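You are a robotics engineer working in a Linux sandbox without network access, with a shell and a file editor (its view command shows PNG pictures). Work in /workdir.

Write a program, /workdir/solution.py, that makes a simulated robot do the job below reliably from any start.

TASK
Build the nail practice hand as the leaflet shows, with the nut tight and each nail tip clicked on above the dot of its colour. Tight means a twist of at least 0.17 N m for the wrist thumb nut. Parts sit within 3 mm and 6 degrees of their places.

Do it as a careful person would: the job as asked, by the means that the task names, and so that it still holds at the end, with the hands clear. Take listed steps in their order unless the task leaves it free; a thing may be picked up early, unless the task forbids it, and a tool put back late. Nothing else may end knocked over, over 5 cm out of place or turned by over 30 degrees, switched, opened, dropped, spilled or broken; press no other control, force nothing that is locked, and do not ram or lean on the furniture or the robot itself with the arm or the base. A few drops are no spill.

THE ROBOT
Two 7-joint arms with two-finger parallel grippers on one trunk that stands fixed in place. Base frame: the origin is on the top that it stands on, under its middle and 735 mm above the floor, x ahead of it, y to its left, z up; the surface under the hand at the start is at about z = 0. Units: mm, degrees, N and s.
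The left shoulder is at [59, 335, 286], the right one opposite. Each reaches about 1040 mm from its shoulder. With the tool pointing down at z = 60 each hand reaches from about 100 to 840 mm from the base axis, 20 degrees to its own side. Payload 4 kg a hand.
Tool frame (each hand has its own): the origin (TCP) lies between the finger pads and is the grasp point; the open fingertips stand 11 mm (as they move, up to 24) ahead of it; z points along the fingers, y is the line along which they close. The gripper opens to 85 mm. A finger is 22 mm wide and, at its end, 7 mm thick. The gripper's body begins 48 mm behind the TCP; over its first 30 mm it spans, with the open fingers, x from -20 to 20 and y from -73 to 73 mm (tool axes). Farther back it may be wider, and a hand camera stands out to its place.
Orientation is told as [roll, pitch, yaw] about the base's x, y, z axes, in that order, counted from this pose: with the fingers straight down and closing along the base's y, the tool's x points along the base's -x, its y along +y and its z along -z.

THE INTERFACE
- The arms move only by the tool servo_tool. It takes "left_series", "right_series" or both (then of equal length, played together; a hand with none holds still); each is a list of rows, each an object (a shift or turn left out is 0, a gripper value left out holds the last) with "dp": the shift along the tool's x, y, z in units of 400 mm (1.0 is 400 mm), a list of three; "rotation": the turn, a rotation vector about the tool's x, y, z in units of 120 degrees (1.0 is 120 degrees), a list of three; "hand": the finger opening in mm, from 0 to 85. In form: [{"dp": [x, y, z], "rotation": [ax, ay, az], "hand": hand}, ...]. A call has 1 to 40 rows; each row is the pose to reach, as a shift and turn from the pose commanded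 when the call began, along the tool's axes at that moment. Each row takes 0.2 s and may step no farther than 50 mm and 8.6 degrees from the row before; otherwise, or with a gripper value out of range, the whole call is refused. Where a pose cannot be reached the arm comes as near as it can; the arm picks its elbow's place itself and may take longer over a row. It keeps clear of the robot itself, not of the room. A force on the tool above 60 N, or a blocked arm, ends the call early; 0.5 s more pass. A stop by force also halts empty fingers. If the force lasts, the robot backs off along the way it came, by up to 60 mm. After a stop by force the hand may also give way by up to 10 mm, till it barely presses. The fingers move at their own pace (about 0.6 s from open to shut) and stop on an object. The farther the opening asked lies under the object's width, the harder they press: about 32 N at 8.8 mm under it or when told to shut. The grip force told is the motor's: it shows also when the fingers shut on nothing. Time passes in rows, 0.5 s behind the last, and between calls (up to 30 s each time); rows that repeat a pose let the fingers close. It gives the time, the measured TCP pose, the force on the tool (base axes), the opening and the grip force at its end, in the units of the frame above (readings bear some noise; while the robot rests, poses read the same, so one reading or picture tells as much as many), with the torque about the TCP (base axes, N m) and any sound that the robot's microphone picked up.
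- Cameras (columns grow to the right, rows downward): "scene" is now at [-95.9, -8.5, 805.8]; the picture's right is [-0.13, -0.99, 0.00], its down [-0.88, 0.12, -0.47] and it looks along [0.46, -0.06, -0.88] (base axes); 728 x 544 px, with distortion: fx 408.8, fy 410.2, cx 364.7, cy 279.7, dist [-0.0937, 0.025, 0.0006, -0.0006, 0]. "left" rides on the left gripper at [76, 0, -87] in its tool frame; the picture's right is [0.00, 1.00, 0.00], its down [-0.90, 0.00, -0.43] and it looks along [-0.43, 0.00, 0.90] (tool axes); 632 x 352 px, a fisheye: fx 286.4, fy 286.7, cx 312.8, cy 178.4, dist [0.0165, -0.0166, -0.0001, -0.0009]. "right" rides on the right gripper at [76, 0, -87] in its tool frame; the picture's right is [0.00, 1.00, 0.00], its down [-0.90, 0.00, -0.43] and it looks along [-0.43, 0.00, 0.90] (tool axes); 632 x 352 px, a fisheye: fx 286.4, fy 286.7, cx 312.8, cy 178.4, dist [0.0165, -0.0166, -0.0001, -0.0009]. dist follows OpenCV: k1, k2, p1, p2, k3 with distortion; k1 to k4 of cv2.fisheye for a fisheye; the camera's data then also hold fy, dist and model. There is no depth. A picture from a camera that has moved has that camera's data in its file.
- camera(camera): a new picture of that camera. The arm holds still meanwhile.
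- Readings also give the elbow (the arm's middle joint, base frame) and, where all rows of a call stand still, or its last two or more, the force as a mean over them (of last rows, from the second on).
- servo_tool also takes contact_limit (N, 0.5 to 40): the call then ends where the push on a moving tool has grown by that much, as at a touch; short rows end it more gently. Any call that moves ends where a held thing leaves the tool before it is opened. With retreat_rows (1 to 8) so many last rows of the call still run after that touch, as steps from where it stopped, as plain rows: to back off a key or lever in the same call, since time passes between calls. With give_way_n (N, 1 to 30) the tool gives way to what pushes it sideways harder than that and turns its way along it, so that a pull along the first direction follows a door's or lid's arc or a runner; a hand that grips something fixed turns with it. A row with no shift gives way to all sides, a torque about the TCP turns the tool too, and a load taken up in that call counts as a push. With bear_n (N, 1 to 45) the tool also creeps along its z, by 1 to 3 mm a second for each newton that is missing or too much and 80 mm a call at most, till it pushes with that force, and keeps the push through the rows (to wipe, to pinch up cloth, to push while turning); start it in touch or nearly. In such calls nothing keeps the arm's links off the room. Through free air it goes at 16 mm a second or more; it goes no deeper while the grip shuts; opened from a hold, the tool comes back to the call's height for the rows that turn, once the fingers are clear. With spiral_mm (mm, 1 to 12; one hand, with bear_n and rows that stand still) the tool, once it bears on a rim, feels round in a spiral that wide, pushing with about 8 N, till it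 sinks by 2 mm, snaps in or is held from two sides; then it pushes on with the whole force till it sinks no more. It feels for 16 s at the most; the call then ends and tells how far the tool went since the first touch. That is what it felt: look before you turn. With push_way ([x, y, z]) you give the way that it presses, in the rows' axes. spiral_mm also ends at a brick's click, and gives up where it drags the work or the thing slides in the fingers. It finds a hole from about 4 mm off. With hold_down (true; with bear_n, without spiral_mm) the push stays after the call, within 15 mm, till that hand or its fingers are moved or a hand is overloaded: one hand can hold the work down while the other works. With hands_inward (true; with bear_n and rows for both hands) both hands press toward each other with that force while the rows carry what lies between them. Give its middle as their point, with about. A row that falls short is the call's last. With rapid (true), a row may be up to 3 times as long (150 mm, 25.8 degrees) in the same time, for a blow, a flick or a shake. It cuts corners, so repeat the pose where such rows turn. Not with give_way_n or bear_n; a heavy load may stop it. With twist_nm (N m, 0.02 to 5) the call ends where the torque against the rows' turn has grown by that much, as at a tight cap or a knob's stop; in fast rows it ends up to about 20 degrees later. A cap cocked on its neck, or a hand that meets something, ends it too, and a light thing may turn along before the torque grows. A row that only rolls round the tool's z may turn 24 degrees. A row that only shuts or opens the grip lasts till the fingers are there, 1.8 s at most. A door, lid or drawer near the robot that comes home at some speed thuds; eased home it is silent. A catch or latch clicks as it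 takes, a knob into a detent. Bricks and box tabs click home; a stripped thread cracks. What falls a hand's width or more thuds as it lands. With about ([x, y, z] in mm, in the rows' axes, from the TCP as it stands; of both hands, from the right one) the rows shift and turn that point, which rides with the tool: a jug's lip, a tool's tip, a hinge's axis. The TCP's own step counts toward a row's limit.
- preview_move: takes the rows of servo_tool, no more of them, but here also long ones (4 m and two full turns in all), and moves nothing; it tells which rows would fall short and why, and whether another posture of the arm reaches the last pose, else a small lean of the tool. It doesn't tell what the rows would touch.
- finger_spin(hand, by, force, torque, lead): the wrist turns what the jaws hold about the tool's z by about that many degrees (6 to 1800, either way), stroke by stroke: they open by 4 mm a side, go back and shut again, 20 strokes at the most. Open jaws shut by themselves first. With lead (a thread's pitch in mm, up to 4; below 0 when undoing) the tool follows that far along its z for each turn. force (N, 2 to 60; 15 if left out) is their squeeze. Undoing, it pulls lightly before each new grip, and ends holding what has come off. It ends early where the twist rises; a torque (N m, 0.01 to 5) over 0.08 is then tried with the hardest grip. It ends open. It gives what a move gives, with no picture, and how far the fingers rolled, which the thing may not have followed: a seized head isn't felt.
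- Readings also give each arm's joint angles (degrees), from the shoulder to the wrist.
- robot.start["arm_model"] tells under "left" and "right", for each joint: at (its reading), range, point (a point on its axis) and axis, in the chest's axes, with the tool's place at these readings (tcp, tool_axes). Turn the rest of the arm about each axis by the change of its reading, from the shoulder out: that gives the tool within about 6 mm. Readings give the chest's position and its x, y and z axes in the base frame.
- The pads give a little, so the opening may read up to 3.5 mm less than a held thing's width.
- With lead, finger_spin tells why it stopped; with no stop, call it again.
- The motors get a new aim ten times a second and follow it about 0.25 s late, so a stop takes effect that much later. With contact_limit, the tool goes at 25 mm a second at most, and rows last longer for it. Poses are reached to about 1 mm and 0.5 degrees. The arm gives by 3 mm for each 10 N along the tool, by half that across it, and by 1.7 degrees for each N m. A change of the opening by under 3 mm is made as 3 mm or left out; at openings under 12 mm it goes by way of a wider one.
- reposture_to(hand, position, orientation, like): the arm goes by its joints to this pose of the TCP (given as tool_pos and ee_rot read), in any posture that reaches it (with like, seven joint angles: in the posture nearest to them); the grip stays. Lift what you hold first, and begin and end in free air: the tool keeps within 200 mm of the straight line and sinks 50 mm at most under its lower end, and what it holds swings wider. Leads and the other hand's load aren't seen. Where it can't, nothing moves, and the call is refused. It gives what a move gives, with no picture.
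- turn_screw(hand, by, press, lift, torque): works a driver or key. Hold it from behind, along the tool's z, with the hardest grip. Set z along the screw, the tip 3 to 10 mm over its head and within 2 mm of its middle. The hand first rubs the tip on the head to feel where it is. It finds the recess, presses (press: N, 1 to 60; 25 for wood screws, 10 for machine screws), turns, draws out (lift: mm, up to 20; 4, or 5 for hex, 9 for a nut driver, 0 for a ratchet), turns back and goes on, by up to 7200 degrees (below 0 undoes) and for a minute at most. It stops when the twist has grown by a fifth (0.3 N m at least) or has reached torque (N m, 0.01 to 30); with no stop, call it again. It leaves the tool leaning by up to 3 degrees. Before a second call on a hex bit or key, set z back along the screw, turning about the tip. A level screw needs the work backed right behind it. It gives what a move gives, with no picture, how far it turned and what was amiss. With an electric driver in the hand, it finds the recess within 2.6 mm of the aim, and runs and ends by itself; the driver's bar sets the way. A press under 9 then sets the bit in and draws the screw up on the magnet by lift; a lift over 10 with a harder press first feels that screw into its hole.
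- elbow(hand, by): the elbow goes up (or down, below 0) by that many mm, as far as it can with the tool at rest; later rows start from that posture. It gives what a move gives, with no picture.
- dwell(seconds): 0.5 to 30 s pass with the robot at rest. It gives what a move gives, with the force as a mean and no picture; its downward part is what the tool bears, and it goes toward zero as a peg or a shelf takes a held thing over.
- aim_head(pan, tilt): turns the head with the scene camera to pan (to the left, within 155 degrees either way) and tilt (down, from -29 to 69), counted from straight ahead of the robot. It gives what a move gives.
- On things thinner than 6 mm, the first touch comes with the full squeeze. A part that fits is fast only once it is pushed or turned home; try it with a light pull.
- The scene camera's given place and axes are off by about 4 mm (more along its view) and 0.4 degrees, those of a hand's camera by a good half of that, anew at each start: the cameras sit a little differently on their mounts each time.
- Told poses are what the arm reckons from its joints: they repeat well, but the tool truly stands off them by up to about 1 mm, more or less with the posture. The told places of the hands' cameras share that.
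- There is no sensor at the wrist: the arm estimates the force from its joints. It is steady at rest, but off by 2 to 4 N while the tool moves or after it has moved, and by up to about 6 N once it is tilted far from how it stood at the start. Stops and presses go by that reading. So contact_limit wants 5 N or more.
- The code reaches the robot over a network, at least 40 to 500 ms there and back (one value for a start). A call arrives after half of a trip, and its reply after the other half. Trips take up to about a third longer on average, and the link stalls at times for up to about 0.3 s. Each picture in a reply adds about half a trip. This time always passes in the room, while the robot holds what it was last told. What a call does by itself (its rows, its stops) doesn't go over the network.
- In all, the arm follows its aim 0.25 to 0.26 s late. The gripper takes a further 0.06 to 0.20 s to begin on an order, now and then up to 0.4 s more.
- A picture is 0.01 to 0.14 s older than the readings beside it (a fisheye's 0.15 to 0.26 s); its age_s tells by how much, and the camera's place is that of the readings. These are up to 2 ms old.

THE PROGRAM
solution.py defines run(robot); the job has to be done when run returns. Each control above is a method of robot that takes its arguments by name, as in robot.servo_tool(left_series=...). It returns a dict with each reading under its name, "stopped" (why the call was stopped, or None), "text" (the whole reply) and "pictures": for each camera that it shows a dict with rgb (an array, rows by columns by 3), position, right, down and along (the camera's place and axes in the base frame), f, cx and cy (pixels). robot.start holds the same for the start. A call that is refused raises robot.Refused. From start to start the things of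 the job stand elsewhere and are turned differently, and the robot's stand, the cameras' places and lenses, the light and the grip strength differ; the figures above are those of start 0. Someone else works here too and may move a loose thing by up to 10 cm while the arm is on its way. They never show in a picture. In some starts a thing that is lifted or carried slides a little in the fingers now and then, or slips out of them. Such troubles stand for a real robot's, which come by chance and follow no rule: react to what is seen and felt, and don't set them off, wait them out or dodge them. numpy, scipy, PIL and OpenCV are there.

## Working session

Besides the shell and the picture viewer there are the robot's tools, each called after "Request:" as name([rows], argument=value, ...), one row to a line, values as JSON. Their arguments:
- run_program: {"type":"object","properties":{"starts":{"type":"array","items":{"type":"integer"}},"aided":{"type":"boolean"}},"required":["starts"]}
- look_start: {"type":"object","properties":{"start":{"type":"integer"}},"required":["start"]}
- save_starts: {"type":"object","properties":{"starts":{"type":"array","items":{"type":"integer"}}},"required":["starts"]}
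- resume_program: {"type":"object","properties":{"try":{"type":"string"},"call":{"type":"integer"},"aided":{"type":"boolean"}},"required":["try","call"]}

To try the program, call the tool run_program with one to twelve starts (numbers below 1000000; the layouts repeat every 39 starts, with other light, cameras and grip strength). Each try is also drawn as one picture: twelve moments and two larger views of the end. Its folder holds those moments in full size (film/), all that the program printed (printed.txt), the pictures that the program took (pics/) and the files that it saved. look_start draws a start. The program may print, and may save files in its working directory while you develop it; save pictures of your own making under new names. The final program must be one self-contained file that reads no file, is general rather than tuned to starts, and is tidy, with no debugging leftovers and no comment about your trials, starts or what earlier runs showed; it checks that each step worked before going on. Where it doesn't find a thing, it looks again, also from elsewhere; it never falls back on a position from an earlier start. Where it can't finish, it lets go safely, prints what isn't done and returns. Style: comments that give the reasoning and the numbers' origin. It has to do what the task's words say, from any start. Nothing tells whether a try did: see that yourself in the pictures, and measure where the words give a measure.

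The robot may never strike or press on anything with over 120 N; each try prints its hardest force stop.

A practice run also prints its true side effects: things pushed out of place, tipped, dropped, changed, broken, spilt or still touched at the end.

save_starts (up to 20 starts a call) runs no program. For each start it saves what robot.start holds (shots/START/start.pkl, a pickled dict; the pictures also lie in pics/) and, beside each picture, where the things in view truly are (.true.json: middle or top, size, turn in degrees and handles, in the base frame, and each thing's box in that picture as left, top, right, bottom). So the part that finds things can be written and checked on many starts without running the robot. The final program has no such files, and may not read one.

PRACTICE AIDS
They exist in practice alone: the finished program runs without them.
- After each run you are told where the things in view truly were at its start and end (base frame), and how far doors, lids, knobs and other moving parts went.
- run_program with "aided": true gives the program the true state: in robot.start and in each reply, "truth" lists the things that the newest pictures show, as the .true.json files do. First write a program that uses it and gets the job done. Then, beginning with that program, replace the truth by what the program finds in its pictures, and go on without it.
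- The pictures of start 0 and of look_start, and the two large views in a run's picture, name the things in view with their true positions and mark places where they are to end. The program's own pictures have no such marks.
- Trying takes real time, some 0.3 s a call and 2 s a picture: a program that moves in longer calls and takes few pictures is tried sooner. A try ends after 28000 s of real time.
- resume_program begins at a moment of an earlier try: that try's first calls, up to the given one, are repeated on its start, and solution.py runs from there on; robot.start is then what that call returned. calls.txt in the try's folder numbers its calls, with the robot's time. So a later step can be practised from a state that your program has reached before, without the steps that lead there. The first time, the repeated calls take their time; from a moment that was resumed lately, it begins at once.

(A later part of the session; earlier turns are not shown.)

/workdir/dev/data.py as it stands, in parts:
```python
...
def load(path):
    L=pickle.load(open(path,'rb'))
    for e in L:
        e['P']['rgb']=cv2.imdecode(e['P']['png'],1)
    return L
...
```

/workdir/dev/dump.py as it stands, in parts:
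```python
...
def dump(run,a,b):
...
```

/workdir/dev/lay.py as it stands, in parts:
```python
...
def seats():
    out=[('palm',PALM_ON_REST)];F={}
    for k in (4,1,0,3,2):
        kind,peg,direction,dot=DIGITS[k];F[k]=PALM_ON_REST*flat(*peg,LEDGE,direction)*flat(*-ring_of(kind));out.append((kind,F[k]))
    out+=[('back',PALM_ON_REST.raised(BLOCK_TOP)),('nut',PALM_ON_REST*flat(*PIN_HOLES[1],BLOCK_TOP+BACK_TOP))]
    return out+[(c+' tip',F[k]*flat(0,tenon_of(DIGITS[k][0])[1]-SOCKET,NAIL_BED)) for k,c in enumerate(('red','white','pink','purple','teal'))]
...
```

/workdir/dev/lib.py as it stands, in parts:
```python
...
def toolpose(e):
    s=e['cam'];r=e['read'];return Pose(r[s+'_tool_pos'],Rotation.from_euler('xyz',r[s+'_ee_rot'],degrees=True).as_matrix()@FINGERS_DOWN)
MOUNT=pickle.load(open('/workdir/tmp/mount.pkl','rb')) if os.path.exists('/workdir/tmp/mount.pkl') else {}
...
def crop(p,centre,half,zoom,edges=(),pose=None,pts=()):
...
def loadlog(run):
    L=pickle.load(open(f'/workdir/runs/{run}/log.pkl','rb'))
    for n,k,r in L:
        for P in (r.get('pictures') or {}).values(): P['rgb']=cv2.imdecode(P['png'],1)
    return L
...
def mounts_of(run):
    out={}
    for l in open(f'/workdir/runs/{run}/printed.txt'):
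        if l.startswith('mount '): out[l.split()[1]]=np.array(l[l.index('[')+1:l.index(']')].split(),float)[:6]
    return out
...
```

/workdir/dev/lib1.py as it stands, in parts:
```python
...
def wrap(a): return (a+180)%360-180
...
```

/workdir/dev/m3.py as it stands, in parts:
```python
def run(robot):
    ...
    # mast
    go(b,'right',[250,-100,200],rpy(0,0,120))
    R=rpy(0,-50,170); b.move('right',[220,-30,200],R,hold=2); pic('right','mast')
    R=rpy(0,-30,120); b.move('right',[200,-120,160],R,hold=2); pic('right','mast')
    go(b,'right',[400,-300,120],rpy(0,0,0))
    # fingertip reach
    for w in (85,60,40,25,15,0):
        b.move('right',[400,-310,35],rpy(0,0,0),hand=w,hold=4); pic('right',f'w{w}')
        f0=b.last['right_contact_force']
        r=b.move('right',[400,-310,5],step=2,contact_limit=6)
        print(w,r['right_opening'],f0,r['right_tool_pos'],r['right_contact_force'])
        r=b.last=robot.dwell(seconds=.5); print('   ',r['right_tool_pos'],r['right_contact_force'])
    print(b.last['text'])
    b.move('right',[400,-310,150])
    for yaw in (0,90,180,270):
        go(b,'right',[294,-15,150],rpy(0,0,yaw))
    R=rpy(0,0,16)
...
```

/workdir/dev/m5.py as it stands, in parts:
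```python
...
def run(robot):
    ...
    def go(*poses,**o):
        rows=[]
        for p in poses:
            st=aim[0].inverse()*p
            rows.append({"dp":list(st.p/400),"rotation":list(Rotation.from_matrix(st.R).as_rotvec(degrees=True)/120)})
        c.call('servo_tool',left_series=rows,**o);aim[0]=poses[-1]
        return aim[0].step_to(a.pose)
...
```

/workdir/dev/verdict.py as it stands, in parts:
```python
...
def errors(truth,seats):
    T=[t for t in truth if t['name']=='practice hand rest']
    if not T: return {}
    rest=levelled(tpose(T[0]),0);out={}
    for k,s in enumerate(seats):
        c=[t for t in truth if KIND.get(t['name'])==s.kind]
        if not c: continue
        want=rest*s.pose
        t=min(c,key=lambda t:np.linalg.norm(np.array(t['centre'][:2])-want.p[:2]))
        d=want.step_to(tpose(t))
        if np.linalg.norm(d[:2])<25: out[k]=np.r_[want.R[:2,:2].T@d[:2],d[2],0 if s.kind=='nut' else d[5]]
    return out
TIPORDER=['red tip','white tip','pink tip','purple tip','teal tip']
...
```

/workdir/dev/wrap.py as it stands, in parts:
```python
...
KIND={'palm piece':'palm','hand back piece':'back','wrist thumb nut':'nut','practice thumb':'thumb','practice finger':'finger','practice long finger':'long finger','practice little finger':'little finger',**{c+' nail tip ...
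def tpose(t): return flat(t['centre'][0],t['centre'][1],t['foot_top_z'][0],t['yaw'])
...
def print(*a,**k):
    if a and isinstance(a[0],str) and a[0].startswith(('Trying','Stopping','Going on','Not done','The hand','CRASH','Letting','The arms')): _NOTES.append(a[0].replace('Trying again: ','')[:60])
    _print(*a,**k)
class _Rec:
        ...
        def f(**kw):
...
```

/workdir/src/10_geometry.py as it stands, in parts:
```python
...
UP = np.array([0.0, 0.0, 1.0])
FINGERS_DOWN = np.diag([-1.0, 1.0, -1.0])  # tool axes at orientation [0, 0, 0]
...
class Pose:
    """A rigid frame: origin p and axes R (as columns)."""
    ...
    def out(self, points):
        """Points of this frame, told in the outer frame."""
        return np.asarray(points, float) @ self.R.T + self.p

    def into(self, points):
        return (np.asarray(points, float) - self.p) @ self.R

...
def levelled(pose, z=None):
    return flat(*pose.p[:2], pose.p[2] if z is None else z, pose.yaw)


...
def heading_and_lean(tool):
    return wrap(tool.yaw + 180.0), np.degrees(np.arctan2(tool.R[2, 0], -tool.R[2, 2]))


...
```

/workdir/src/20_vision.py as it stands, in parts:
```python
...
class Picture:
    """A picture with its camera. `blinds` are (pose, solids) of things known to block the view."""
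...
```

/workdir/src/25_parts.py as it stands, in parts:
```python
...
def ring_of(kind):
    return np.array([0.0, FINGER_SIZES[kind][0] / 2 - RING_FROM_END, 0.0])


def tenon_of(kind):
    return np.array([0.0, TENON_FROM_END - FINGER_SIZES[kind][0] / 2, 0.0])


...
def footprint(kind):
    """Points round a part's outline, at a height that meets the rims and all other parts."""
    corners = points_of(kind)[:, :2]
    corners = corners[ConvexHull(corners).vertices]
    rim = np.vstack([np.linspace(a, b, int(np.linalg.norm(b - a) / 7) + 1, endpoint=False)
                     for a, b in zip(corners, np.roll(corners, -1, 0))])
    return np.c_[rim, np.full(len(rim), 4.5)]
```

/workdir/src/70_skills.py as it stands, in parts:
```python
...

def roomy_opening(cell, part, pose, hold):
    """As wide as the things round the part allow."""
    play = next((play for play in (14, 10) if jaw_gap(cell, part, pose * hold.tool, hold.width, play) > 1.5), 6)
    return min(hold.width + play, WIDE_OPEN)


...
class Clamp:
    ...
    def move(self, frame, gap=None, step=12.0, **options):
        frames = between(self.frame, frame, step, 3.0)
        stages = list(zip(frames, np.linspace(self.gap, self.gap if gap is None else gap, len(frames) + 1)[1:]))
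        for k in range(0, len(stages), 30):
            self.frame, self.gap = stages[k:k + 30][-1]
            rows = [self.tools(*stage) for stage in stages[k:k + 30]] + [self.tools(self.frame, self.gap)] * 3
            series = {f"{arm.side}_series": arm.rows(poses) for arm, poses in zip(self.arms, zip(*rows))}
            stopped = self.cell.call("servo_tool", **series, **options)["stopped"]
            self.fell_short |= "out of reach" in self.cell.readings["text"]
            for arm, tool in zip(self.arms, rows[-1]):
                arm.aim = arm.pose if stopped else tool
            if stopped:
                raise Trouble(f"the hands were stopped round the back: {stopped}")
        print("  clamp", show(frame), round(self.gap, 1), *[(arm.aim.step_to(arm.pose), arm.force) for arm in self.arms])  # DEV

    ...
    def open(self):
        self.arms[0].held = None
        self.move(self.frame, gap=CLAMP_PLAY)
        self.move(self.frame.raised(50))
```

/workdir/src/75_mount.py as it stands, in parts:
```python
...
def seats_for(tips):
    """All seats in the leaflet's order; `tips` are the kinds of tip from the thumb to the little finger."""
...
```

```bash
cd /workdir/dev && export OMP_NUM_THREADS=1 OPENBLAS_NUM_THREADS=1 && cat > calls.py <<'E'
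from verdict import *
np.set_printoptions(precision=1,suppress=True,linewidth=170)
for a in sys.argv[1:]:
    run,k,i0,i1=a.split(':');k=int(k)
    L=pickle.load(open(f'/workdir/runs/{run}/log.pkl','rb'));seats=seats_for(TIPORDER)
    rest=None
    for n,kw,r in L[:int(i0)+1]:
        for t in r.get('truth') or []:
            if t['name']=='practice hand rest': rest=levelled(tpose(t),0)
    nail=[s for s in seats if s.base is seats[k]][0];P=rest*nail.pose
    print(run,'(tool in the nail frame; y toward the knuckle)')
    for i in range(int(i0),int(i1)+1):
        n,kw,r=L[i]
        if n=='camera': print(i,'camera',errors(r['truth'],seats).get(k),errors(r['truth'],seats).get(seats.index(nail)));continue
        s='left' if 'left_series' in kw else 'right'
        rows=kw.get(s+'_series',[{}])
        T=Pose(r[s+'_tool_pos'],Rotation.from_euler('xyz',r[s+'_ee_rot'],degrees=True).as_matrix()@FINGERS_DOWN)
        print(i,s[0],len(rows),P.into(T.p),'lean',round(heading_and_lean(T)[1]),'hd',round(wrap(heading_and_lean(T)[0]-P.yaw)),'F',np.array(r[s+'_contact_force'])@P.R,'op',r[s+'_opening'],r['stopped'] or '', 'SNAP' if 'snap' in r['text'] else '', [l for l in r['text'].split('\n') if 'heard' in l and 'snap' not in l] or '')
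E
python3 calls.py 031_start5:2:472:483 036_start53:1:624:637 037_start46:1:515:532 037_start60:4:491:502 037_start62:2:894:909 037_start54:2:783:800
```

```text
031_start5 (tool in the nail frame; y toward the knuckle)
472 camera [0.4 1.2 0.  1.1] [-1.2 -3.5 33.5 -0.9]
473 r 3 [ 0.3  6.5 31.2] lean 0 hd 89 F [0.3 0.8 0.9] op 13.9   
474 r 6 [ 0.   6.8 27.3] lean 0 hd 89 F [1.2 0.4 5.3] op 13.9   
475 r 2 [ 0.1  6.9 31.3] lean 0 hd 89 F [1.3 1.2 0.9] op 13.9   
476 r 3 [-0.   3.  30.8] lean 0 hd 89 F [0.6 2.4 0.6] op 13.9   
477 r 6 [-0.1  3.4 25.6] lean 0 hd 89 F [-0.8  1.5  3.2] op 13.9   
478 r 5 [-0.5  3.8 25.4] lean 0 hd 89 F [0.8 0.8 9.3] op 13.9   
479 r 5 [-0.5  4.  24.2] lean 0 hd 89 F [ 2.  -0.  14.2] op 13.9  SNAP 
480 r 2 [-0.4  4.2 24.3] lean 0 hd 89 F [-0.1  2.1  1.2] op 13.9   
481 r 3 [-0.5  4.1 24.3] lean 0 hd 89 F [0.7 1.6 0.1] op 21.1   
482 r 4 [-0.7  3.8 64.7] lean 0 hd 89 F [ 0.9  1.  -0.1] op 21.1   
483 camera [ 4.9  1.2  0.  -9.9] [ 0.2  1.4  0.5 -1.9]
036_start53 (tool in the nail frame; y toward the knuckle)
624 camera [-0.4  0.2  0.   1.1] [ 0.4  1.2 33.5  1.1]
625 r 3 [ 0.3  4.  30.6] lean 0 hd 90 F [-1.7  2.7 -0.9] op 14.0   
626 r 6 [-0.5  4.  26.8] lean 0 hd 90 F [-1.4  2.8  5.1] op 14.0   
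627 r 2 [-0.6  3.9 29.9] lean 0 hd 90 F [-2.4  3.4 -0.3] op 14.0   
628 r 3 [-0.4 -1.2 30.3] lean 0 hd 90 F [-2.3  3.  -1.6] op 14.0   
629 r 6 [ 0.2  0.9 25.2] lean 0 hd 90 F [-0.8  4.5  3.1] op 14.0   
630 r 5 [-0.1  0.7 24.8] lean 0 hd 90 F [-1.7  3.7  5.6] op 14.0   
631 r 5 [-0.2  0.4 24.7] lean 0 hd 90 F [ 2.8  3.2 12.2] op 14.0   
632 r 5 [-0.5  0.7 23.3] lean 0 hd 90 F [ 2.7  3.5 17.1] op 14.3   
633 r 4 [-0.1 -0.  19.9] lean 0 hd 90 F [ 0.3  3.5 16.1] op 14.3  SNAP 
634 r 2 [-0.1 -1.9 20.8] lean -1 hd 90 F [-0.5 -0.7 -0.6] op 14.0   
635 r 3 [-0.3 -0.1 20.1] lean 0 hd 90 F [-2.5  1.7 -0.8] op 21.3   
636 r 4 [-0.6 -0.3 60.2] lean 0 hd 90 F [-2.2  1.5 -0.2] op 21.3   
637 camera [ 2.5  3.   0.  -3.9] [ 1.1  2.5  0.5 -0.9]
037_start46 (tool in the nail frame; y toward the knuckle)
515 l 4 [461.3 219.   29.7] lean -10 hd 102 F [ 0.4 -0.6  0.7] op 14.0   
516 l 16 [63.6 76.5 76. ] lean -10 hd 94 F [ 1.5 -0.   2. ] op 14.0   
517 l 7 [  0.8 -44.6  94.1] lean -10 hd 90 F [0.8 0.5 2.7] op 14.0   
518 l 2 [  0.9 -44.4  94. ] lean -10 hd 90 F [0.8 0.5 2.6] op 14.0   
519 camera [-0.1  0.5  0.   0.1] None
520 l 4 [ 0.5  1.5 59.6] lean -10 hd 90 F [ 0.1 -1.2  1.7] op 14.0   
521 l 2 [ 0.5  1.5 59.8] lean -10 hd 90 F [-0.1 -1.2  1.8] op 14.0   
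522 camera [-0.1  0.5  0.   0.1] [ 0.7 -0.5 32.5 -0.9]
523 l 3 [-0.   5.2 33.1] lean -10 hd 90 F [0.4 0.  2.2] op 14.0   
524 l 6 [-0.3  6.2 29.9] lean -10 hd 90 F [ 0.9 -1.6 12.3] op 14.0   
525 l 2 [-0.2  6.5 33. ] lean -10 hd 90 F [ 0.7 -0.9  0.4] op 14.0   
526 l 3 [ 0.   1.2 32.6] lean -10 hd 90 F [1.1 0.8 1.5] op 14.0   
527 l 5 [ 0.6  2.9 28.4] lean -10 hd 90 F [3.8 1.5 8. ] op 14.0   
528 l 5 [ 0.9  3.3 26.7] lean -10 hd 90 F [ 3.4  1.9 18.3] op 14.0  SNAP 
529 l 2 [ 1.3  2.7 27.2] lean -10 hd 90 F [-0.2 -1.4  1.3] op 14.0   
530 l 3 [ 1.4  3.4 27.1] lean -10 hd 90 F [-0.1 -1.2  2.5] op 20.8   
531 l 4 [ 1.1  3.2 67.5] lean -10 hd 90 F [ 0.9 -0.5 -0.1] op 20.8   
532 camera [ 3.1  3.3  1.  -2.9] [ 1.5  2.2  0.5 -0.9]
037_start60 (tool in the nail frame; y toward the knuckle)
491 camera [-0.1 -0.4  0.   1.1] [ 1.  -2.4 32.5  0.1]
492 l 3 [ 0.6  6.2 31.4] lean 0 hd 91 F [ 0.1 -0.3  0.3] op 13.9   
493 l 6 [-0.   6.  27.5] lean 0 hd 91 F [ 1.6 -0.7  5.8] op 13.9   
494 l 2 [-0.   5.9 30.8] lean 0 hd 91 F [ 0.2 -1.2  0.1] op 13.9   
495 l 3 [ 0.3  1.  32. ] lean 0 hd 91 F [-0.3 -0.4 -0.6] op 13.9   
496 l 6 [-0.3  2.9 26.1] lean 0 hd 91 F [-0.3  2.3  5.5] op 13.9   
497 l 5 [-0.6  3.  25.7] lean 0 hd 91 F [ 1.8  0.6 12.2] op 13.9   
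498 l 5 [-0.3  3.3 24.6] lean 0 hd 90 F [ 1.2  1.  18.7] op 13.9  SNAP 
499 l 2 [-0.3  3.3 24.8] lean 0 hd 90 F [-0.5 -0.9  2. ] op 13.9   
500 l 3 [ 0.   3.3 24.5] lean 0 hd 90 F [-0.  -1.   0.2] op 21.1   
501 l 4 [-0.2  3.2 64.8] lean 0 hd 90 F [-0.1  0.4 -1.2] op 21.1   
502 camera [-2.9  2.   0.   2.1] [-2.6  2.   0.5 -1.9]
037_start62 (tool in the nail frame; y toward the knuckle)
894 camera [-0.7  2.2  0.   0.1] [ 0.   1.  34.5  2.1]
895 l 3 [-1.   7.1 30.8] lean 0 hd 93 F [-1.  -0.8 -1.5] op 14.0   
896 l 5 [-1.3  6.9 26.9] lean 0 hd 93 F [-0.2  0.   1.9] op 14.0   
897 l 2 [-1.2  6.8 31.2] lean 0 hd 93 F [-0.4 -0.  -1.5] op 14.0   
898 l 3 [-1.6  2.3 31.4] lean 0 hd 93 F [-0.3  0.3 -0.8] op 14.0   
899 l 6 [-0.9  2.8 24.6] lean 0 hd 93 F [ 1.3 -0.8  1. ] op 14.4   
900 l 5 [-0.8  2.7 24.4] lean 0 hd 93 F [ 3.2 -1.9  7.5] op 14.4   
901 l 5 [-0.9  3.  24.1] lean 0 hd 93 F [ 3.4 -2.5 13. ] op 14.4   
902 l 5 [-0.7  3.1 23.8] lean 0 hd 93 F [ 2.7 -2.7 16.9] op 14.4   
903 l 4 [-0.9  3.3 22.8] lean 0 hd 93 F [ 3.5 -2.5 19.8] op 14.4   
904 l 4 [-0.9  3.4 22.8] lean 1 hd 93 F [ 2.8 -2.2 22.1] op 14.4   
905 l 4 [-0.8  3.4 22.5] lean 1 hd 93 F [ 1.9 -1.8 22.6] op 14.4   
906 l 2 [-0.7  2.5 23.2] lean 1 hd 93 F [ 0.1 -0.4  0.5] op 14.4   
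907 l 3 [-0.5  3.  22.7] lean 1 hd 93 F [-0.9 -0.2 -1. ] op 21.2   
908 l 4 [-0.2  2.7 62.7] lean 1 hd 93 F [-0.2 -0.7 -0.5] op 21.2   
909 camera [ 5.3  1.8  0.  -9.9] [-0.7  2.2  1.5 -0.9]
037_start54 (tool in the nail frame; y toward the knuckle)
783 camera [0.1 0.8 0.  0.1] [ 0.   0.6 33.5  0.1]
784 r 3 [ 0.9  5.4 30.8] lean 0 hd -90 F [ 0.2  1.5 -1.1] op 14.0   
785 r 5 [ 0.3  5.2 27.5] lean 0 hd -90 F [0.8 2.  3.5] op 14.0   
786 r 2 [ 0.2  5.1 30.8] lean 0 hd -90 F [-0.3  0.4 -0.2] op 14.0   
787 r 3 [ 0.1  0.2 30.6] lean 0 hd -90 F [ 0.1 -0.   0.7] op 14.0   
788 r 6 [-0.5 -0.3 27.2] lean 0 hd -90 F [0.8 0.9 5.1] op 14.0   
789 r 2 [-0.  -0.2 30.7] lean 0 hd -90 F [-0.7 -0.4 -0.7] op 14.0   
790 r 3 [-0.9 -0.6 31.2] lean 0 hd -90 F [-0.9 -0.5 -0.3] op 14.0   
791 r 6 [-1.2 -1.2 27.2] lean 0 hd -90 F [0.7 0.7 5. ] op 14.0   
792 r 2 [-1.2 -0.8 31.3] lean 0 hd -90 F [ 0.5 -0.6 -0.9] op 14.0   
793 r 3 [ 0.8  0.7 30.5] lean 0 hd -90 F [ 0.4 -1.3 -0.5] op 14.0   
794 r 6 [ 1.3  0.5 25.9] lean 0 hd -90 F [3.7 0.1 2. ] op 14.0   
795 r 5 [ 1.3 -0.2 25.3] lean 0 hd -90 F [ 3.1 -1.   5.7] op 14.0   
796 r 5 [ 1.1  0.  24.4] lean 0 hd -90 F [ 4.2  2.  11.2] op 14.0  SNAP 
797 r 2 [ 1.4  0.1 24.5] lean 0 hd -90 F [ 2.3 -1.3  0.8] op 14.0   
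798 r 3 [ 0.6  0.4 24.1] lean 0 hd -90 F [ 1.3 -1.1  0.3] op 21.1   
799 r 4 [ 0.1  0.2 64.3] lean 0 hd -90 F [-1.  -1.  -1.3] op 21.1   
800 camera [-1.1 -2.1  0.   6.1] [ 1.8 -1.5  0.5  1.1]
```

```bash
cd /workdir/dev && export OMP_NUM_THREADS=1 OPENBLAS_NUM_THREADS=1 && cat > _b.py <<'E'
from verdict import *
rows=[]
for run,k,calls in (('031_start5',2,(472,483)),('037_start62',2,(894,909)),('037_start46',1,(522,532)),('037_start60',4,(491,502))):
    L=pickle.load(open(f'/workdir/runs/{run}/log.pkl','rb'));seats=seats_for(TIPORDER);m=mounts_of(run);row=[]
    idx=[i for i,(n,kw,r) in enumerate(L) if n=='camera' and kw['camera']!='scene']
    after=[i for i in idx if i>calls[1]]
    before=[i for i in idx if i<calls[0]][-1]
    for i in (before,calls[1],*after[:0]):
        n,kw,r=L[i];P=r['pictures'][kw['camera']];P['rgb']=cv2.imdecode(P['png'],1);p=Picture(P,m.get(kw['camera'],np.zeros(6)))
        T={t['name']:t for t in r['truth']};rest=levelled(tpose(T['practice hand rest']),0);want=rest*seats[k].pose
        row.append(crop(p,want.p+8*UP,60,350,pts=[want.out(footprint(seats[k].kind))]))
    for t in r['truth']:
        if KIND.get(t['name'])==seats[k].kind and np.linalg.norm(np.array(t['centre'][:2])-want.p[:2])<12: print(run,t)
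    rows.append(np.vstack(row))
cv2.imwrite('/workdir/tmp/v.png',np.hstack(rows)[...,::-1])
E
python3 _b.py
```

```text
031_start5 {'name': 'practice finger', 'centre': [266.0, 172.0, 34.0], 'size': [18.0, 89.0, 16.0], 'yaw': -73.0, 'tilt': 0, 'foot_top_z': [26.0, 42.0]}
037_start62 {'name': 'practice finger', 'centre': [547.0, -35.0, 34.0], 'size': [18.0, 89.0, 16.0], 'yaw': -177.0, 'tilt': 0, 'foot_top_z': [26.0, 42.0]}
037_start46 {'name': 'practice little finger', 'centre': [285.0, 274.0, 35.0], 'size': [18.0, 75.0, 16.0], 'yaw': -120.0, 'tilt': 1, 'foot_top_z': [27.0, 43.0]}
037_start60 {'name': 'practice finger', 'centre': [424.0, 239.0, 35.0], 'size': [18.0, 89.0, 16.0], 'yaw': -180.0, 'tilt': 2, 'foot_top_z': [26.0, 44.0]}
```

View /workdir/tmp/v.png

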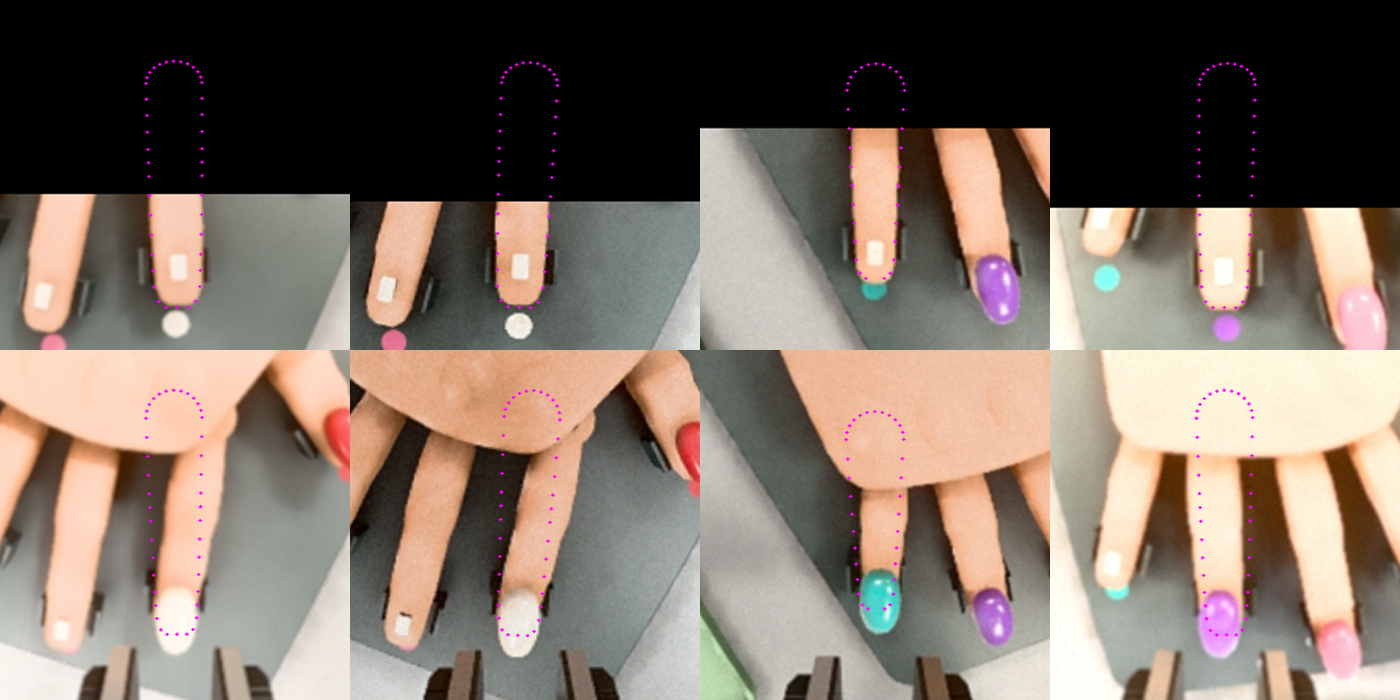

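```bash
cd /workdir/dev && export OMP_NUM_THREADS=1 OPENBLAS_NUM_THREADS=1 && cat > tipstat.py <<'E'
from verdict import *
np.set_printoptions(precision=1,suppress=True,linewidth=200)
seats=seats_for(TIPORDER);out=[]
for d in sorted(sum([glob.glob('/workdir/runs/'+p) for p in sys.argv[1:]],[])):
    if not os.path.exists(d+'/log.pkl'): continue
    L=pickle.load(open(d+'/log.pkl','rb'))
    cams=[i for i,(n,kw,r) in enumerate(L) if n=='camera' and r.get('truth')]
    for a,b in zip(cams,cams[1:]):
        if b-a<5: continue
        T={t['name']:t for t in L[a][2]['truth']}
        if 'practice hand rest' not in T: continue
        rest=levelled(tpose(T['practice hand rest']),0);ea,eb=errors(L[a][2]['truth'],seats),errors(L[b][2]['truth'],seats)
        for j in range(8,13):
            nail=seats[j];k=seats.index(nail.base);P=rest*nail.pose;rec=[]
            for i in range(a+1,b):
                n,kw,r=L[i]
                if n!='servo_tool' or 't' not in r: continue
                s='left' if 'left_series' in kw else 'right'
                Tl=Pose(r[s+'_tool_pos'],Rotation.from_euler('xyz',r[s+'_ee_rot'],degrees=True).as_matrix()@FINGERS_DOWN)
                q=P.into(Tl.p)
                if np.linalg.norm(q[:2])<14 and q[2]<38: rec.append((q,np.array(r[s+'_contact_force'])@P.R,r[s+'_opening'],'snap' in r['text'],r['t'],heading_and_lean(Tl),np.array(r[s+'_ft_torque'])@P.R,s))
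            if len(rec)<3 or k not in ea or k not in eb: continue
            F=np.array([x[1] for x in rec])-rec[0][1];Q=np.array([x[0] for x in rec]);m=F[:,2].argmax()
            loaded=sum(y[4]-x[4] for x,y,f in zip(rec,rec[1:],F[1:,2]) if f>6)
            out.append(dict(run=os.path.basename(d),a=a,b=b,k=k,before=ea[k],after=eb[k],tip0=ea.get(j),tip1=eb.get(j),F=F[m],n=len(rec),zmin=Q[:,2].min()-Q[0,2],op=max(x[2] for x in rec[:m+1]),snap=any(x[3] for x in rec),loaded=loaded,lean=rec[0][5][1],hd=wrap(rec[0][5][0]-P.yaw),Fy=F[:,:2][np.abs(F[:,:2]).max(1).argmax()],side=rec[0][7],tq=rec[m][6]-rec[0][6]))
pickle.dump(out,open('/workdir/tmp/tipstat.pkl','wb'))
print(len(out))
def mv(o): d=o['after']-o['before'];return np.linalg.norm(d[:2]+(-36*np.radians(d[3]),0))
out.sort(key=lambda o:-mv(o))
for o in out[:22]: print(o['run'],o['a'],o['k'],round(mv(o),1),o['before'],o['after'],'tip',o['tip0'],'F',o['F'],'n',o['n'],'z',round(o['zmin'],1),o['op'],o['snap'],round(o['loaded'],1),round(o['lean']),round(o['hd']))
print('rest: F z',np.percentile([o['F'][2] for o in out[22:]],[10,50,90]),'loaded',np.percentile([o['loaded'] for o in out[22:]],[10,50,90]),'z',np.percentile([o['zmin'] for o in out[22:]],[10,50,90]))
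print(Counter(o['k'] for o in out),Counter(round(o['hd']/90) for o in out),Counter(o['op'] for o in out))
E
python3 tipstat.py '02[5-9]_*' '03*'
```

```text
171
036_start49 632 1 18.6 [-1.4  1.   0.   0.1] [-5.8 -8.  -1.  19.1] tip [-1.6 -0.5 33.5 -1.9] F [-0.7 -0.9 18.2] n 9 z -8.1 14.4 False 8.0 -20 89
037_start62 894 2 12.4 [-0.7  2.2  0.   0.1] [ 5.3  1.8  0.  -9.9] tip [ 0.   1.  34.5  2.1] F [ 2.9 -1.  24.1] n 13 z -8.3 14.4 False 9.8 0 93
031_start5 472 2 11.4 [0.4 1.2 0.  1.1] [ 4.9  1.2  0.  -9.9] tip [-1.2 -3.5 33.5 -0.9] F [ 1.7 -0.8 13.3] n 9 z -7.0 13.9 True 3.5 0 89
036_start49 1214 1 10.3 [-3.5 -8.   0.  10.1] [ -0.4 -12.    0.    0.1] tip [  -1.1    0.8   33.5 -178.9] F [-2.8  0.2 23.3] n 17 z -5.3 14.4 False 12.7 -20 91
036_start53 624 1 6.6 [-0.4  0.2  0.   1.1] [ 2.5  3.   0.  -3.9] tip [ 0.4  1.2 33.5  1.1] F [ 4.5  0.8 18. ] n 11 z -10.7 14.3 True 6.6 0 90
032_start48 1020 2 5.8 [-1.6  0.5  0.   0.1] [-3.  -2.1  0.   6.1] tip [ 0.2 -0.7 33.5  1.1] F [0.6 1.7 4.5] n 6 z -6.8 14.1 True 0 0 91
037_start54 783 2 5.8 [0.1 0.8 0.  0.1] [-1.1 -2.1  0.   6.1] tip [ 0.   0.6 33.5  0.1] F [ 4.   0.6 12.3] n 15 z -6.7 14.0 True 6.6 0 -90
032_start42 1305 5 5.7 [1.4 0.3 0.  0.1] [-3.3  2.1  0.   1.1] tip [-1.   0.  33.5  0.1] F [-0.6  1.3  8.7] n 33 z -4.2 14.0 False 17.7 0 90
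037_start46 522 1 5.7 [-0.1  0.5  0.   0.1] [ 3.1  3.3  1.  -2.9] tip [ 0.7 -0.5 32.5 -0.9] F [ 3.   1.9 16.1] n 8 z -6.4 14.0 True 3.3 -10 90
025_start9 440 5 5.0 [-0.9  1.7  0.   0.1] [ 2.6 -1.1  0.  -0.9] tip [ 0.   0.5 33.5  1.1] F [0.3 1.2 7.7] n 8 z -8.0 14.1 True 2.0 0 -90
037_start60 491 4 4.2 [-0.1 -0.4  0.   1.1] [-2.9  2.   0.   2.1] tip [ 1.  -2.4 32.5  0.1] F [ 1.1  1.3 18.4] n 9 z -6.9 13.9 True 3.2 0 91
036_start49 994 1 3.8 [-4.9 -7.5  0.  17.1] [-4.5 -6.2  0.  12.1] tip [-0.7  2.2 33.5 -1.9] F [ 4.4  0.4 18.7] n 20 z -8.1 14.4 False 13.9 -10 88
036_start49 1105 1 2.8 [-4.5 -6.2  0.  12.1] [-3.5 -8.   0.  10.1] tip [ 0.2  0.4 33.5  0.1] F [-2.2 -3.2 13.4] n 33 z -3.7 14.4 False 23.3 20 -90
036_start81 530 4 1.9 [ 0.1  1.6  0.  -0.9] [ 1.2  0.7  0.  -1.9] tip [ 0.4  0.4 33.5  1.1] F [-0.7  1.7  9.9] n 8 z -5.4 14.1 True 1.9 0 91
037_start50 615 4 1.6 [-1.4  1.9  0.   0.1] [-0.4  2.   0.  -0.9] tip [-0.4  1.3 34.5 -0.9] F [ 4.4 -3.1 21.2] n 12 z -7.4 14.4 True 7.7 0 88
037_start42 649 1 1.6 [1.  1.4 0.  1.1] [0.  1.  0.  2.1] tip [ 0.4 -0.1 33.5  3.1] F [-2.1 -2.6 13.8] n 9 z -5.4 14.0 True 3.4 0 93
037_start40 380 3 1.6 [-0.3  0.8  0.   0.1] [ 0.5  1.4  0.  -0.9] tip [ 0.4  1.3 33.5  0.1] F [-1.9  0.8 21. ] n 9 z -6.7 14.0 True 3.4 0 90
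036_start39 818 1 1.4 [-0.9  0.7  0.   0.1] [1.  1.4 0.  1.1] tip [-0.9  0.4 32.5 -0.9] F [ 0.8 -4.1 18.2] n 9 z -6.4 14.0 True 8.2 0 89
036_start43 403 3 1.4 [-0.3  0.8  0.   0.1] [ 0.2 -0.   0.  -0.9] tip [ 0.4  1.3 33.5 -0.9] F [ 5.   1.8 22.3] n 10 z -7.5 14.0 True 5.4 0 -91
025_start9 37 3 1.4 [0.1 1.3 0.  0.1] [-1.2  1.7  0.   0.1] tip [ 0.4 -0.  34.5  1.1] F [ 1.2 -0.1  3.5] n 7 z -5.9 14.1 False 0 0 90
031_start22 542 4 1.4 [-0.6  1.1  0.   0.1] [0.5 2.1 0.  0.1] tip [ 3.3  1.9 33.5  0.1] F [-0.6 -1.6 18.5] n 8 z -6.1 14.0 True 5.2 10 -91
036_start47 521 4 1.4 [-2.   0.6  0.  -0.9] [-0.8 -0.2  0.  -0.9] tip [-0.7 -0.6 33.5  0.1] F [ 1.3 -1.2 15.4] n 8 z -6.1 14.0 True 5.6 -20 90
rest: F z [ 7.6 13.6 19.9] loaded [1.6 3.6 6.7] z [-7.6 -6.6 -5.6]
Counter({1: 36, 2: 36, 3: 35, 5: 34, 4: 30}) Counter({1: 134, -1: 36, 0: 1}) Counter({14.0: 80, 14.1: 36, 14.4: 20, 13.9: 20, 14.3: 8, 14.5: 3, 28.4: 1, 0.0: 1, 13.6: 1, 28.0: 1})
```

```bash
cd /workdir/dev && export OMP_NUM_THREADS=1 OPENBLAS_NUM_THREADS=1 && cat > _b.py <<'E'
from verdict import *
np.set_printoptions(precision=1,suppress=True,linewidth=170)
seats=seats_for(TIPORDER)
for run,k,i0,i1 in (('031_start5',2,472,483),('032_start48',2,1020,1030),('037_start54',2,783,800),('037_start60',4,491,502)):
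    L=pickle.load(open(f'/workdir/runs/{run}/log.pkl','rb'));print(run)
    for i in range(i0,i1+1):
        n,kw,r=L[i];e=errors(r.get('truth') or [],seats);print(' ',i,n,len(r.get('truth') or []),e.get(k),e.get(9 if k==2 else 11),list(r.get('pictures') or []))
E
python3 _b.py
```

```text
031_start5
  472 camera 16 [0.4 1.2 0.  1.1] [-1.2 -3.5 33.5 -0.9] ['right']
  473 servo_tool 16 [0.4 1.2 0.  1.1] [ 0.2  3.6  6.5 -0.9] []
  474 servo_tool 16 [0.4 1.2 0.  1.1] [ 0.2  3.6  2.5 -0.9] []
  475 servo_tool 16 [0.4 1.2 0.  1.1] [ 0.2  3.6  6.5 -0.9] []
  476 servo_tool 16 [0.4 1.2 0.  1.1] [ 0.6  0.   6.5 -0.9] []
  477 servo_tool 16 [ 5.8  0.7  0.  -9.9] [-0.3  0.5  1.5 -0.9] []
  478 servo_tool 16 [ 4.9  1.2  0.  -9.9] [-0.3  0.5  0.5 -0.9] []
  479 servo_tool 16 [ 4.9  1.2  0.  -9.9] [ 0.2  1.4 -0.5 -1.9] []
  480 servo_tool 16 [ 4.9  1.2  0.  -9.9] [ 0.2  1.4 -0.5 -1.9] []
  481 servo_tool 16 [ 4.9  1.2  0.  -9.9] [ 0.2  1.4  0.5 -1.9] []
  482 servo_tool 16 [ 4.9  1.2  0.  -9.9] [ 0.2  1.4  0.5 -1.9] []
  483 camera 16 [ 4.9  1.2  0.  -9.9] [ 0.2  1.4  0.5 -1.9] ['right']
032_start48
  1020 camera 16 [-1.6  0.5  0.   0.1] [ 0.2 -0.7 33.5  1.1] ['right']
  1021 servo_tool 16 [-1.6  0.5  0.   0.1] [-0.2  0.7  6.5  1.1] []
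  1022 servo_tool 16 [-2.2 -2.6  0.   7.1] [ 1.9 -1.6  1.5  1.1] []
  1023 servo_tool 16 [-1.7 -1.7  0.   7.1] [ 1.1 -1.1  6.5  1.1] []
  1024 servo_tool 16 [-1.7 -1.7  0.   7.1] [ 0.1 -2.9  6.5  1.1] []
  1025 servo_tool 16 [-3.  -2.1  0.   6.1] [ 0.6 -2.  -0.5  1.1] []
  1026 servo_tool 16 [-3.  -2.1  0.   6.1] [ 0.6 -2.   0.5  1.1] []
  1027 servo_tool 16 [-3.  -2.1  0.   6.1] [ 0.6 -2.   0.5  1.1] []
  1028 camera 16 [-3.  -2.1  0.   6.1] [ 0.6 -2.   0.5  1.1] ['right']
  1029 servo_tool 16 [-3.  -2.1  0.   6.1] [ 0.6 -2.   0.5  1.1] []
  1030 servo_tool 16 [-3.  -2.1  0.   6.1] [ 0.6 -2.   0.5  1.1] []
037_start54
  783 camera 16 [0.1 0.8 0.  0.1] [ 0.   0.6 33.5  0.1] ['right']
  784 servo_tool 16 [0.1 0.8 0.  0.1] [0.4 5.6 6.5 0.1] []
  785 servo_tool 16 [0.1 0.8 0.  0.1] [0.4 4.6 3.5 0.1] []
  786 servo_tool 16 [0.1 0.8 0.  0.1] [0.2 2.6 6.5 0.1] []
  787 servo_tool 16 [0.1 0.8 0.  0.1] [-0.2 -2.4  6.5  0.1] []
  788 servo_tool 16 [0.1 0.8 0.  0.1] [-1.2 -2.3  2.5  0.1] []
  789 servo_tool 16 [0.1 0.8 0.  0.1] [-0.2 -2.4  6.5  0.1] []
  790 servo_tool 16 [0.1 0.8 0.  0.1] [-1.3 -3.3  6.5  0.1] []
  791 servo_tool 16 [0.1 0.8 0.  0.1] [-1.3 -3.3  2.5  0.1] []
  792 servo_tool 16 [0.1 0.8 0.  0.1] [-1.3 -3.3  6.5  0.1] []
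  793 servo_tool 16 [0.1 0.8 0.  0.1] [ 0.8 -1.4  6.5  0.1] []
  794 servo_tool 16 [-1.1 -1.1  0.   6.1] [ 0.8 -1.4  1.5  0.1] []
  795 servo_tool 16 [-2.1 -2.   0.   5.1] [ 0.8 -2.4  0.5  0.1] []
  796 servo_tool 16 [-2.1 -2.   0.   5.1] [ 0.8 -2.4 -0.5  0.1] []
  797 servo_tool 16 [-2.1 -2.   0.   5.1] [ 0.8 -2.4  0.5  0.1] []
  798 servo_tool 16 [-1.1 -2.1  0.   6.1] [ 1.8 -1.5  0.5  1.1] []
  799 servo_tool 16 [-1.1 -2.1  0.   6.1] [ 1.8 -1.5  0.5  1.1] []
  800 camera 16 [-1.1 -2.1  0.   6.1] [ 1.8 -1.5  0.5  1.1] ['right']
037_start60
  491 camera 16 [-0.1 -0.4  0.   1.1] [ 1.  -2.4 32.5  0.1] ['left']
  492 servo_tool 16 [-0.1 -0.4  0.   1.1] [0.6 3.6 6.5 0.1] []
  493 servo_tool 16 [-0.2  0.6  0.   1.1] [0.6 3.6 2.5 0.1] []
  494 servo_tool 16 [-0.2  0.6  0.   1.1] [0.6 3.6 6.5 0.1] []
  495 servo_tool 16 [-0.2  0.6  0.   1.1] [ 0.9 -1.4  7.5  0.1] []
  496 servo_tool 16 [-2.2  1.5  0.   4.1] [-0.2  0.5  1.5  0.1] []
  497 servo_tool 16 [-2.2  1.5  0.   4.1] [-0.2  0.5  0.5  0.1] []
  498 servo_tool 16 [-2.2  1.5  0.   4.1] [-0.2  0.5 -0.5  0.1] []
  499 servo_tool 16 [-2.9  2.   0.   2.1] [-1.5  1.  -0.5 -0.9] []
  500 servo_tool 16 [-2.9  2.   0.   2.1] [-1.6  2.   0.5 -1.9] []
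  501 servo_tool 16 [-2.9  2.   0.   2.1] [-2.6  2.   0.5 -1.9] []
  502 camera 16 [-2.9  2.   0.   2.1] [-2.6  2.   0.5 -1.9] ['left']
```

```bash
cd /workdir/dev && export OMP_NUM_THREADS=1 OPENBLAS_NUM_THREADS=1 && cat > entry.py <<'E'
from verdict import *
np.set_printoptions(precision=1,suppress=True,linewidth=200)
seats=seats_for(TIPORDER);out=[]
for d in sorted(sum([glob.glob('/workdir/runs/'+p) for p in sys.argv[1:]],[])):
    if not os.path.exists(d+'/log.pkl'): continue
    L=pickle.load(open(d+'/log.pkl','rb'));prev={};pr=None
    for i,(n,kw,r) in enumerate(L):
        if not r.get('truth') or n!='servo_tool': continue
        e=errors(r['truth'],seats)
        for j in range(8,13):
            k=seats.index(seats[j].base)
            if all(x in y for x in (j,k) for y in (e,prev)) and 4<prev[j][2]<9 and e[j][2]<4 and np.linalg.norm(prev[k][:2])<3:
                ten=lambda f:f[:2]+(-tenon_of(seats[k].kind)[1]*np.radians(f[3]),0)
                ring=lambda f:f[:2]+(-ring_of(seats[k].kind)[1]*np.radians(f[3]),0)
                s='left' if 'left_series' in kw else 'right'
                rest=levelled(tpose([t for t in r['truth'] if t['name']=='practice hand rest'][0]),0);P=rest*seats[j].pose
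                dF=(np.array(r[s+'_contact_force'])-pr[s+'_contact_force'])@P.R;dT=(np.array(r[s+'_tool_pos'])-pr[s+'_tool_pos'])@P.R
                out.append(dict(run=os.path.basename(d),i=i,k=k,mis=prev[j][:2]-ten(prev[k]),dyaw=wrap(prev[j][3]-prev[k][3]),z=e[j][2],ring=ring(e[k])-ring(prev[k]),ten=ten(e[k])-ten(prev[k]),tip=e[j][:2]-prev[j][:2],dF=dF,dT=dT,rows=len(kw[s+'_series']),depth=kw[s+'_series'][-1]['dp'][2]*400))
        prev=e;pr=r
pickle.dump(out,open('/workdir/tmp/entry.pkl','wb'))
print(len(out),Counter(o['z'].round(1) for o in out))
for o in sorted(out,key=lambda o:-np.linalg.norm(o['ring']))[:16]: print(o['run'],o['i'],o['k'],'ring',o['ring'],'ten',o['ten'],'mis',o['mis'],round(o['dyaw']),'z',o['z'].round(1),'tip',o['tip'],'dF',o['dF'],'dT',o['dT'],round(o['depth'],1))
S=[o for o in out if o['z']<2]
for lo,hi in ((0,.6),(.6,1.1),(1.1,1.6),(1.6,2.1),(2.1,3),(3,9)):
    a=[o for o in S if lo<=np.linalg.norm(o['mis'])<hi];print(lo,hi,len(a),sum(np.linalg.norm(o['ring'])>3 for o in a),'unsunk',sum(lo<=np.linalg.norm(o['mis'])<hi and o['z']>2 for o in out))
print(np.mean([o['mis'] for o in S],0),np.std([o['mis'] for o in S],0))
E
python3 entry.py '02[5-9]_*' '03*'
```

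```text
350 Counter({np.float64(1.5): 149, np.float64(2.5): 141, np.float64(3.5): 39, np.float64(0.5): 19, np.float64(-0.5): 2})
037_start62 899 2 ring [12.4 -0.4] ten [ 0.5 -0.4] mis [-0.1  0. ] 3 z 1.5 tip [0. 0.] dF [ 1.6 -1.1  1.8] dT [ 0.7  0.5 -6.8] 7.4
031_start5 477 2 ring [12.3 -0.5] ten [-0.8 -0.5] mis [-0.4 -1.2] -2 z 1.5 tip [-0.9  0.5] dF [-1.4 -0.8  2.6] dT [-0.1  0.5 -5.2] 7.0
032_start48 1022 2 ring [-5.  -3.1] ten [ 3.4 -3.1] mis [1.3 0.1] 1 z 1.5 tip [ 2.2 -2.3] dF [ 1.9 -2.8  1.2] dT [ 1.  -1.2 -4.6] 5.8
037_start54 794 2 ring [-5.  -1.9] ten [ 2.2 -1.9] mis [ 0.7 -2.3] 0 z 1.5 tip [0. 0.] dF [3.3 1.4 2.5] dT [ 0.5 -0.1 -4.6] 6.5
025_start9 445 5 ring [ 5.  -1.6] ten [ 0.7 -1.6] mis [-0.6 -0. ] 0 z 0.5 tip [ 0.8 -1.2] dF [ 0.8 -2.2  3.2] dT [ 1.4 -0.9 -5.3] 6.9
036_start53 629 1 ring [4.7 1.8] ten [0.9 1.8] mis [-0.1 -1.2] 0 z 0.5 tip [0.4 2.2] dF [1.5 1.5 4.7] dT [ 0.5  2.1 -5.1] 7.0
037_start46 527 1 ring [4.2 1.4] ten [1.4 1.4] mis [-0.2 -1.5] -1 z 1.5 tip [0.4 1.3] dF [2.8 0.7 6.5] dT [ 0.6  1.7 -4.2] 5.9
032_start42 1310 5 ring [-4.2  0.3] ten [0.1 0.3] mis [ 1.2 -1.9] 0 z 1.5 tip [-0.8  1.2] dF [-3.5  4.5  7.2] dT [-0.4  1.6 -4.9] 8.1
037_start60 496 4 ring [-4.   0.9] ten [-0.4  0.9] mis [ 0.4 -2. ] -1 z 1.5 tip [-1.1  1.9] dF [-0.   2.7  6.1] dT [-0.6  1.9 -5.9] 7.0
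036_start41 496 3 ring [-1.2 -1.4] ten [ 0.6 -1.4] mis [ 1.5 -1.4] 0 z 0.5 tip [-0.8 -0.6] dF [-0.3  2.7  4.9] dT [-0.3 -0.8 -4.5] 7.1
037_start42 654 1 ring [-1.1 -1.3] ten [-0.1 -1.3] mis [-0.1 -1.2] 2 z 1.5 tip [ 0.4 -0.9] dF [ 0.3 -0.4  2.8] dT [ 0.6 -0.6 -5.3] 6.2
037_start50 620 4 ring [1.6 0.2] ten [0.4 0.2] mis [-0.2  0.3] -1 z 1.5 tip [-1.  -0.2] dF [ 1.  -1.1  3.2] dT [-0.5  0.2 -5.2] 6.7
037_start44 432 3 ring [-0.9 -1.4] ten [-0.  -1.4] mis [ 0.3 -1.3] 0 z 1.5 tip [0. 0.] dF [-0.2 -1.3  7. ] dT [ 0.3  0.5 -6. ] 6.9
031_start1 404 2 ring [0.8 1.3] ten [-1.6  1.3] mis [1.5 1.1] -4 z 2.5 tip [-0.9  0.4] dF [ 1.  -1.   4.5] dT [-0.5  0.2 -3.9] 6.9
036_start52 639 1 ring [-1.4 -0.5] ten [-0.4 -0.5] mis [-0.3 -1.6] 1 z 1.5 tip [0.9 0.5] dF [-1.2 -0.7  3.8] dT [ 0.4  0.8 -5.1] 7.1
032_start42 1307 5 ring [-0.8  1.2] ten [-0.8  1.2] mis [-1.   2.5] 0 z 1.5 tip [ 0.8 -1.2] dF [ 0.6 -1.2  3.5] dT [-0.  -1.8 -4.2] 5.8
0 0.6 36 1 unsunk 0
0.6 1.1 57 1 unsunk 2
1.1 1.6 43 4 unsunk 4
1.6 2.1 18 1 unsunk 8
2.1 3 13 2 unsunk 22
3 9 3 0 unsunk 144
[-0.1 -0.7] [0.6 0.9]
```

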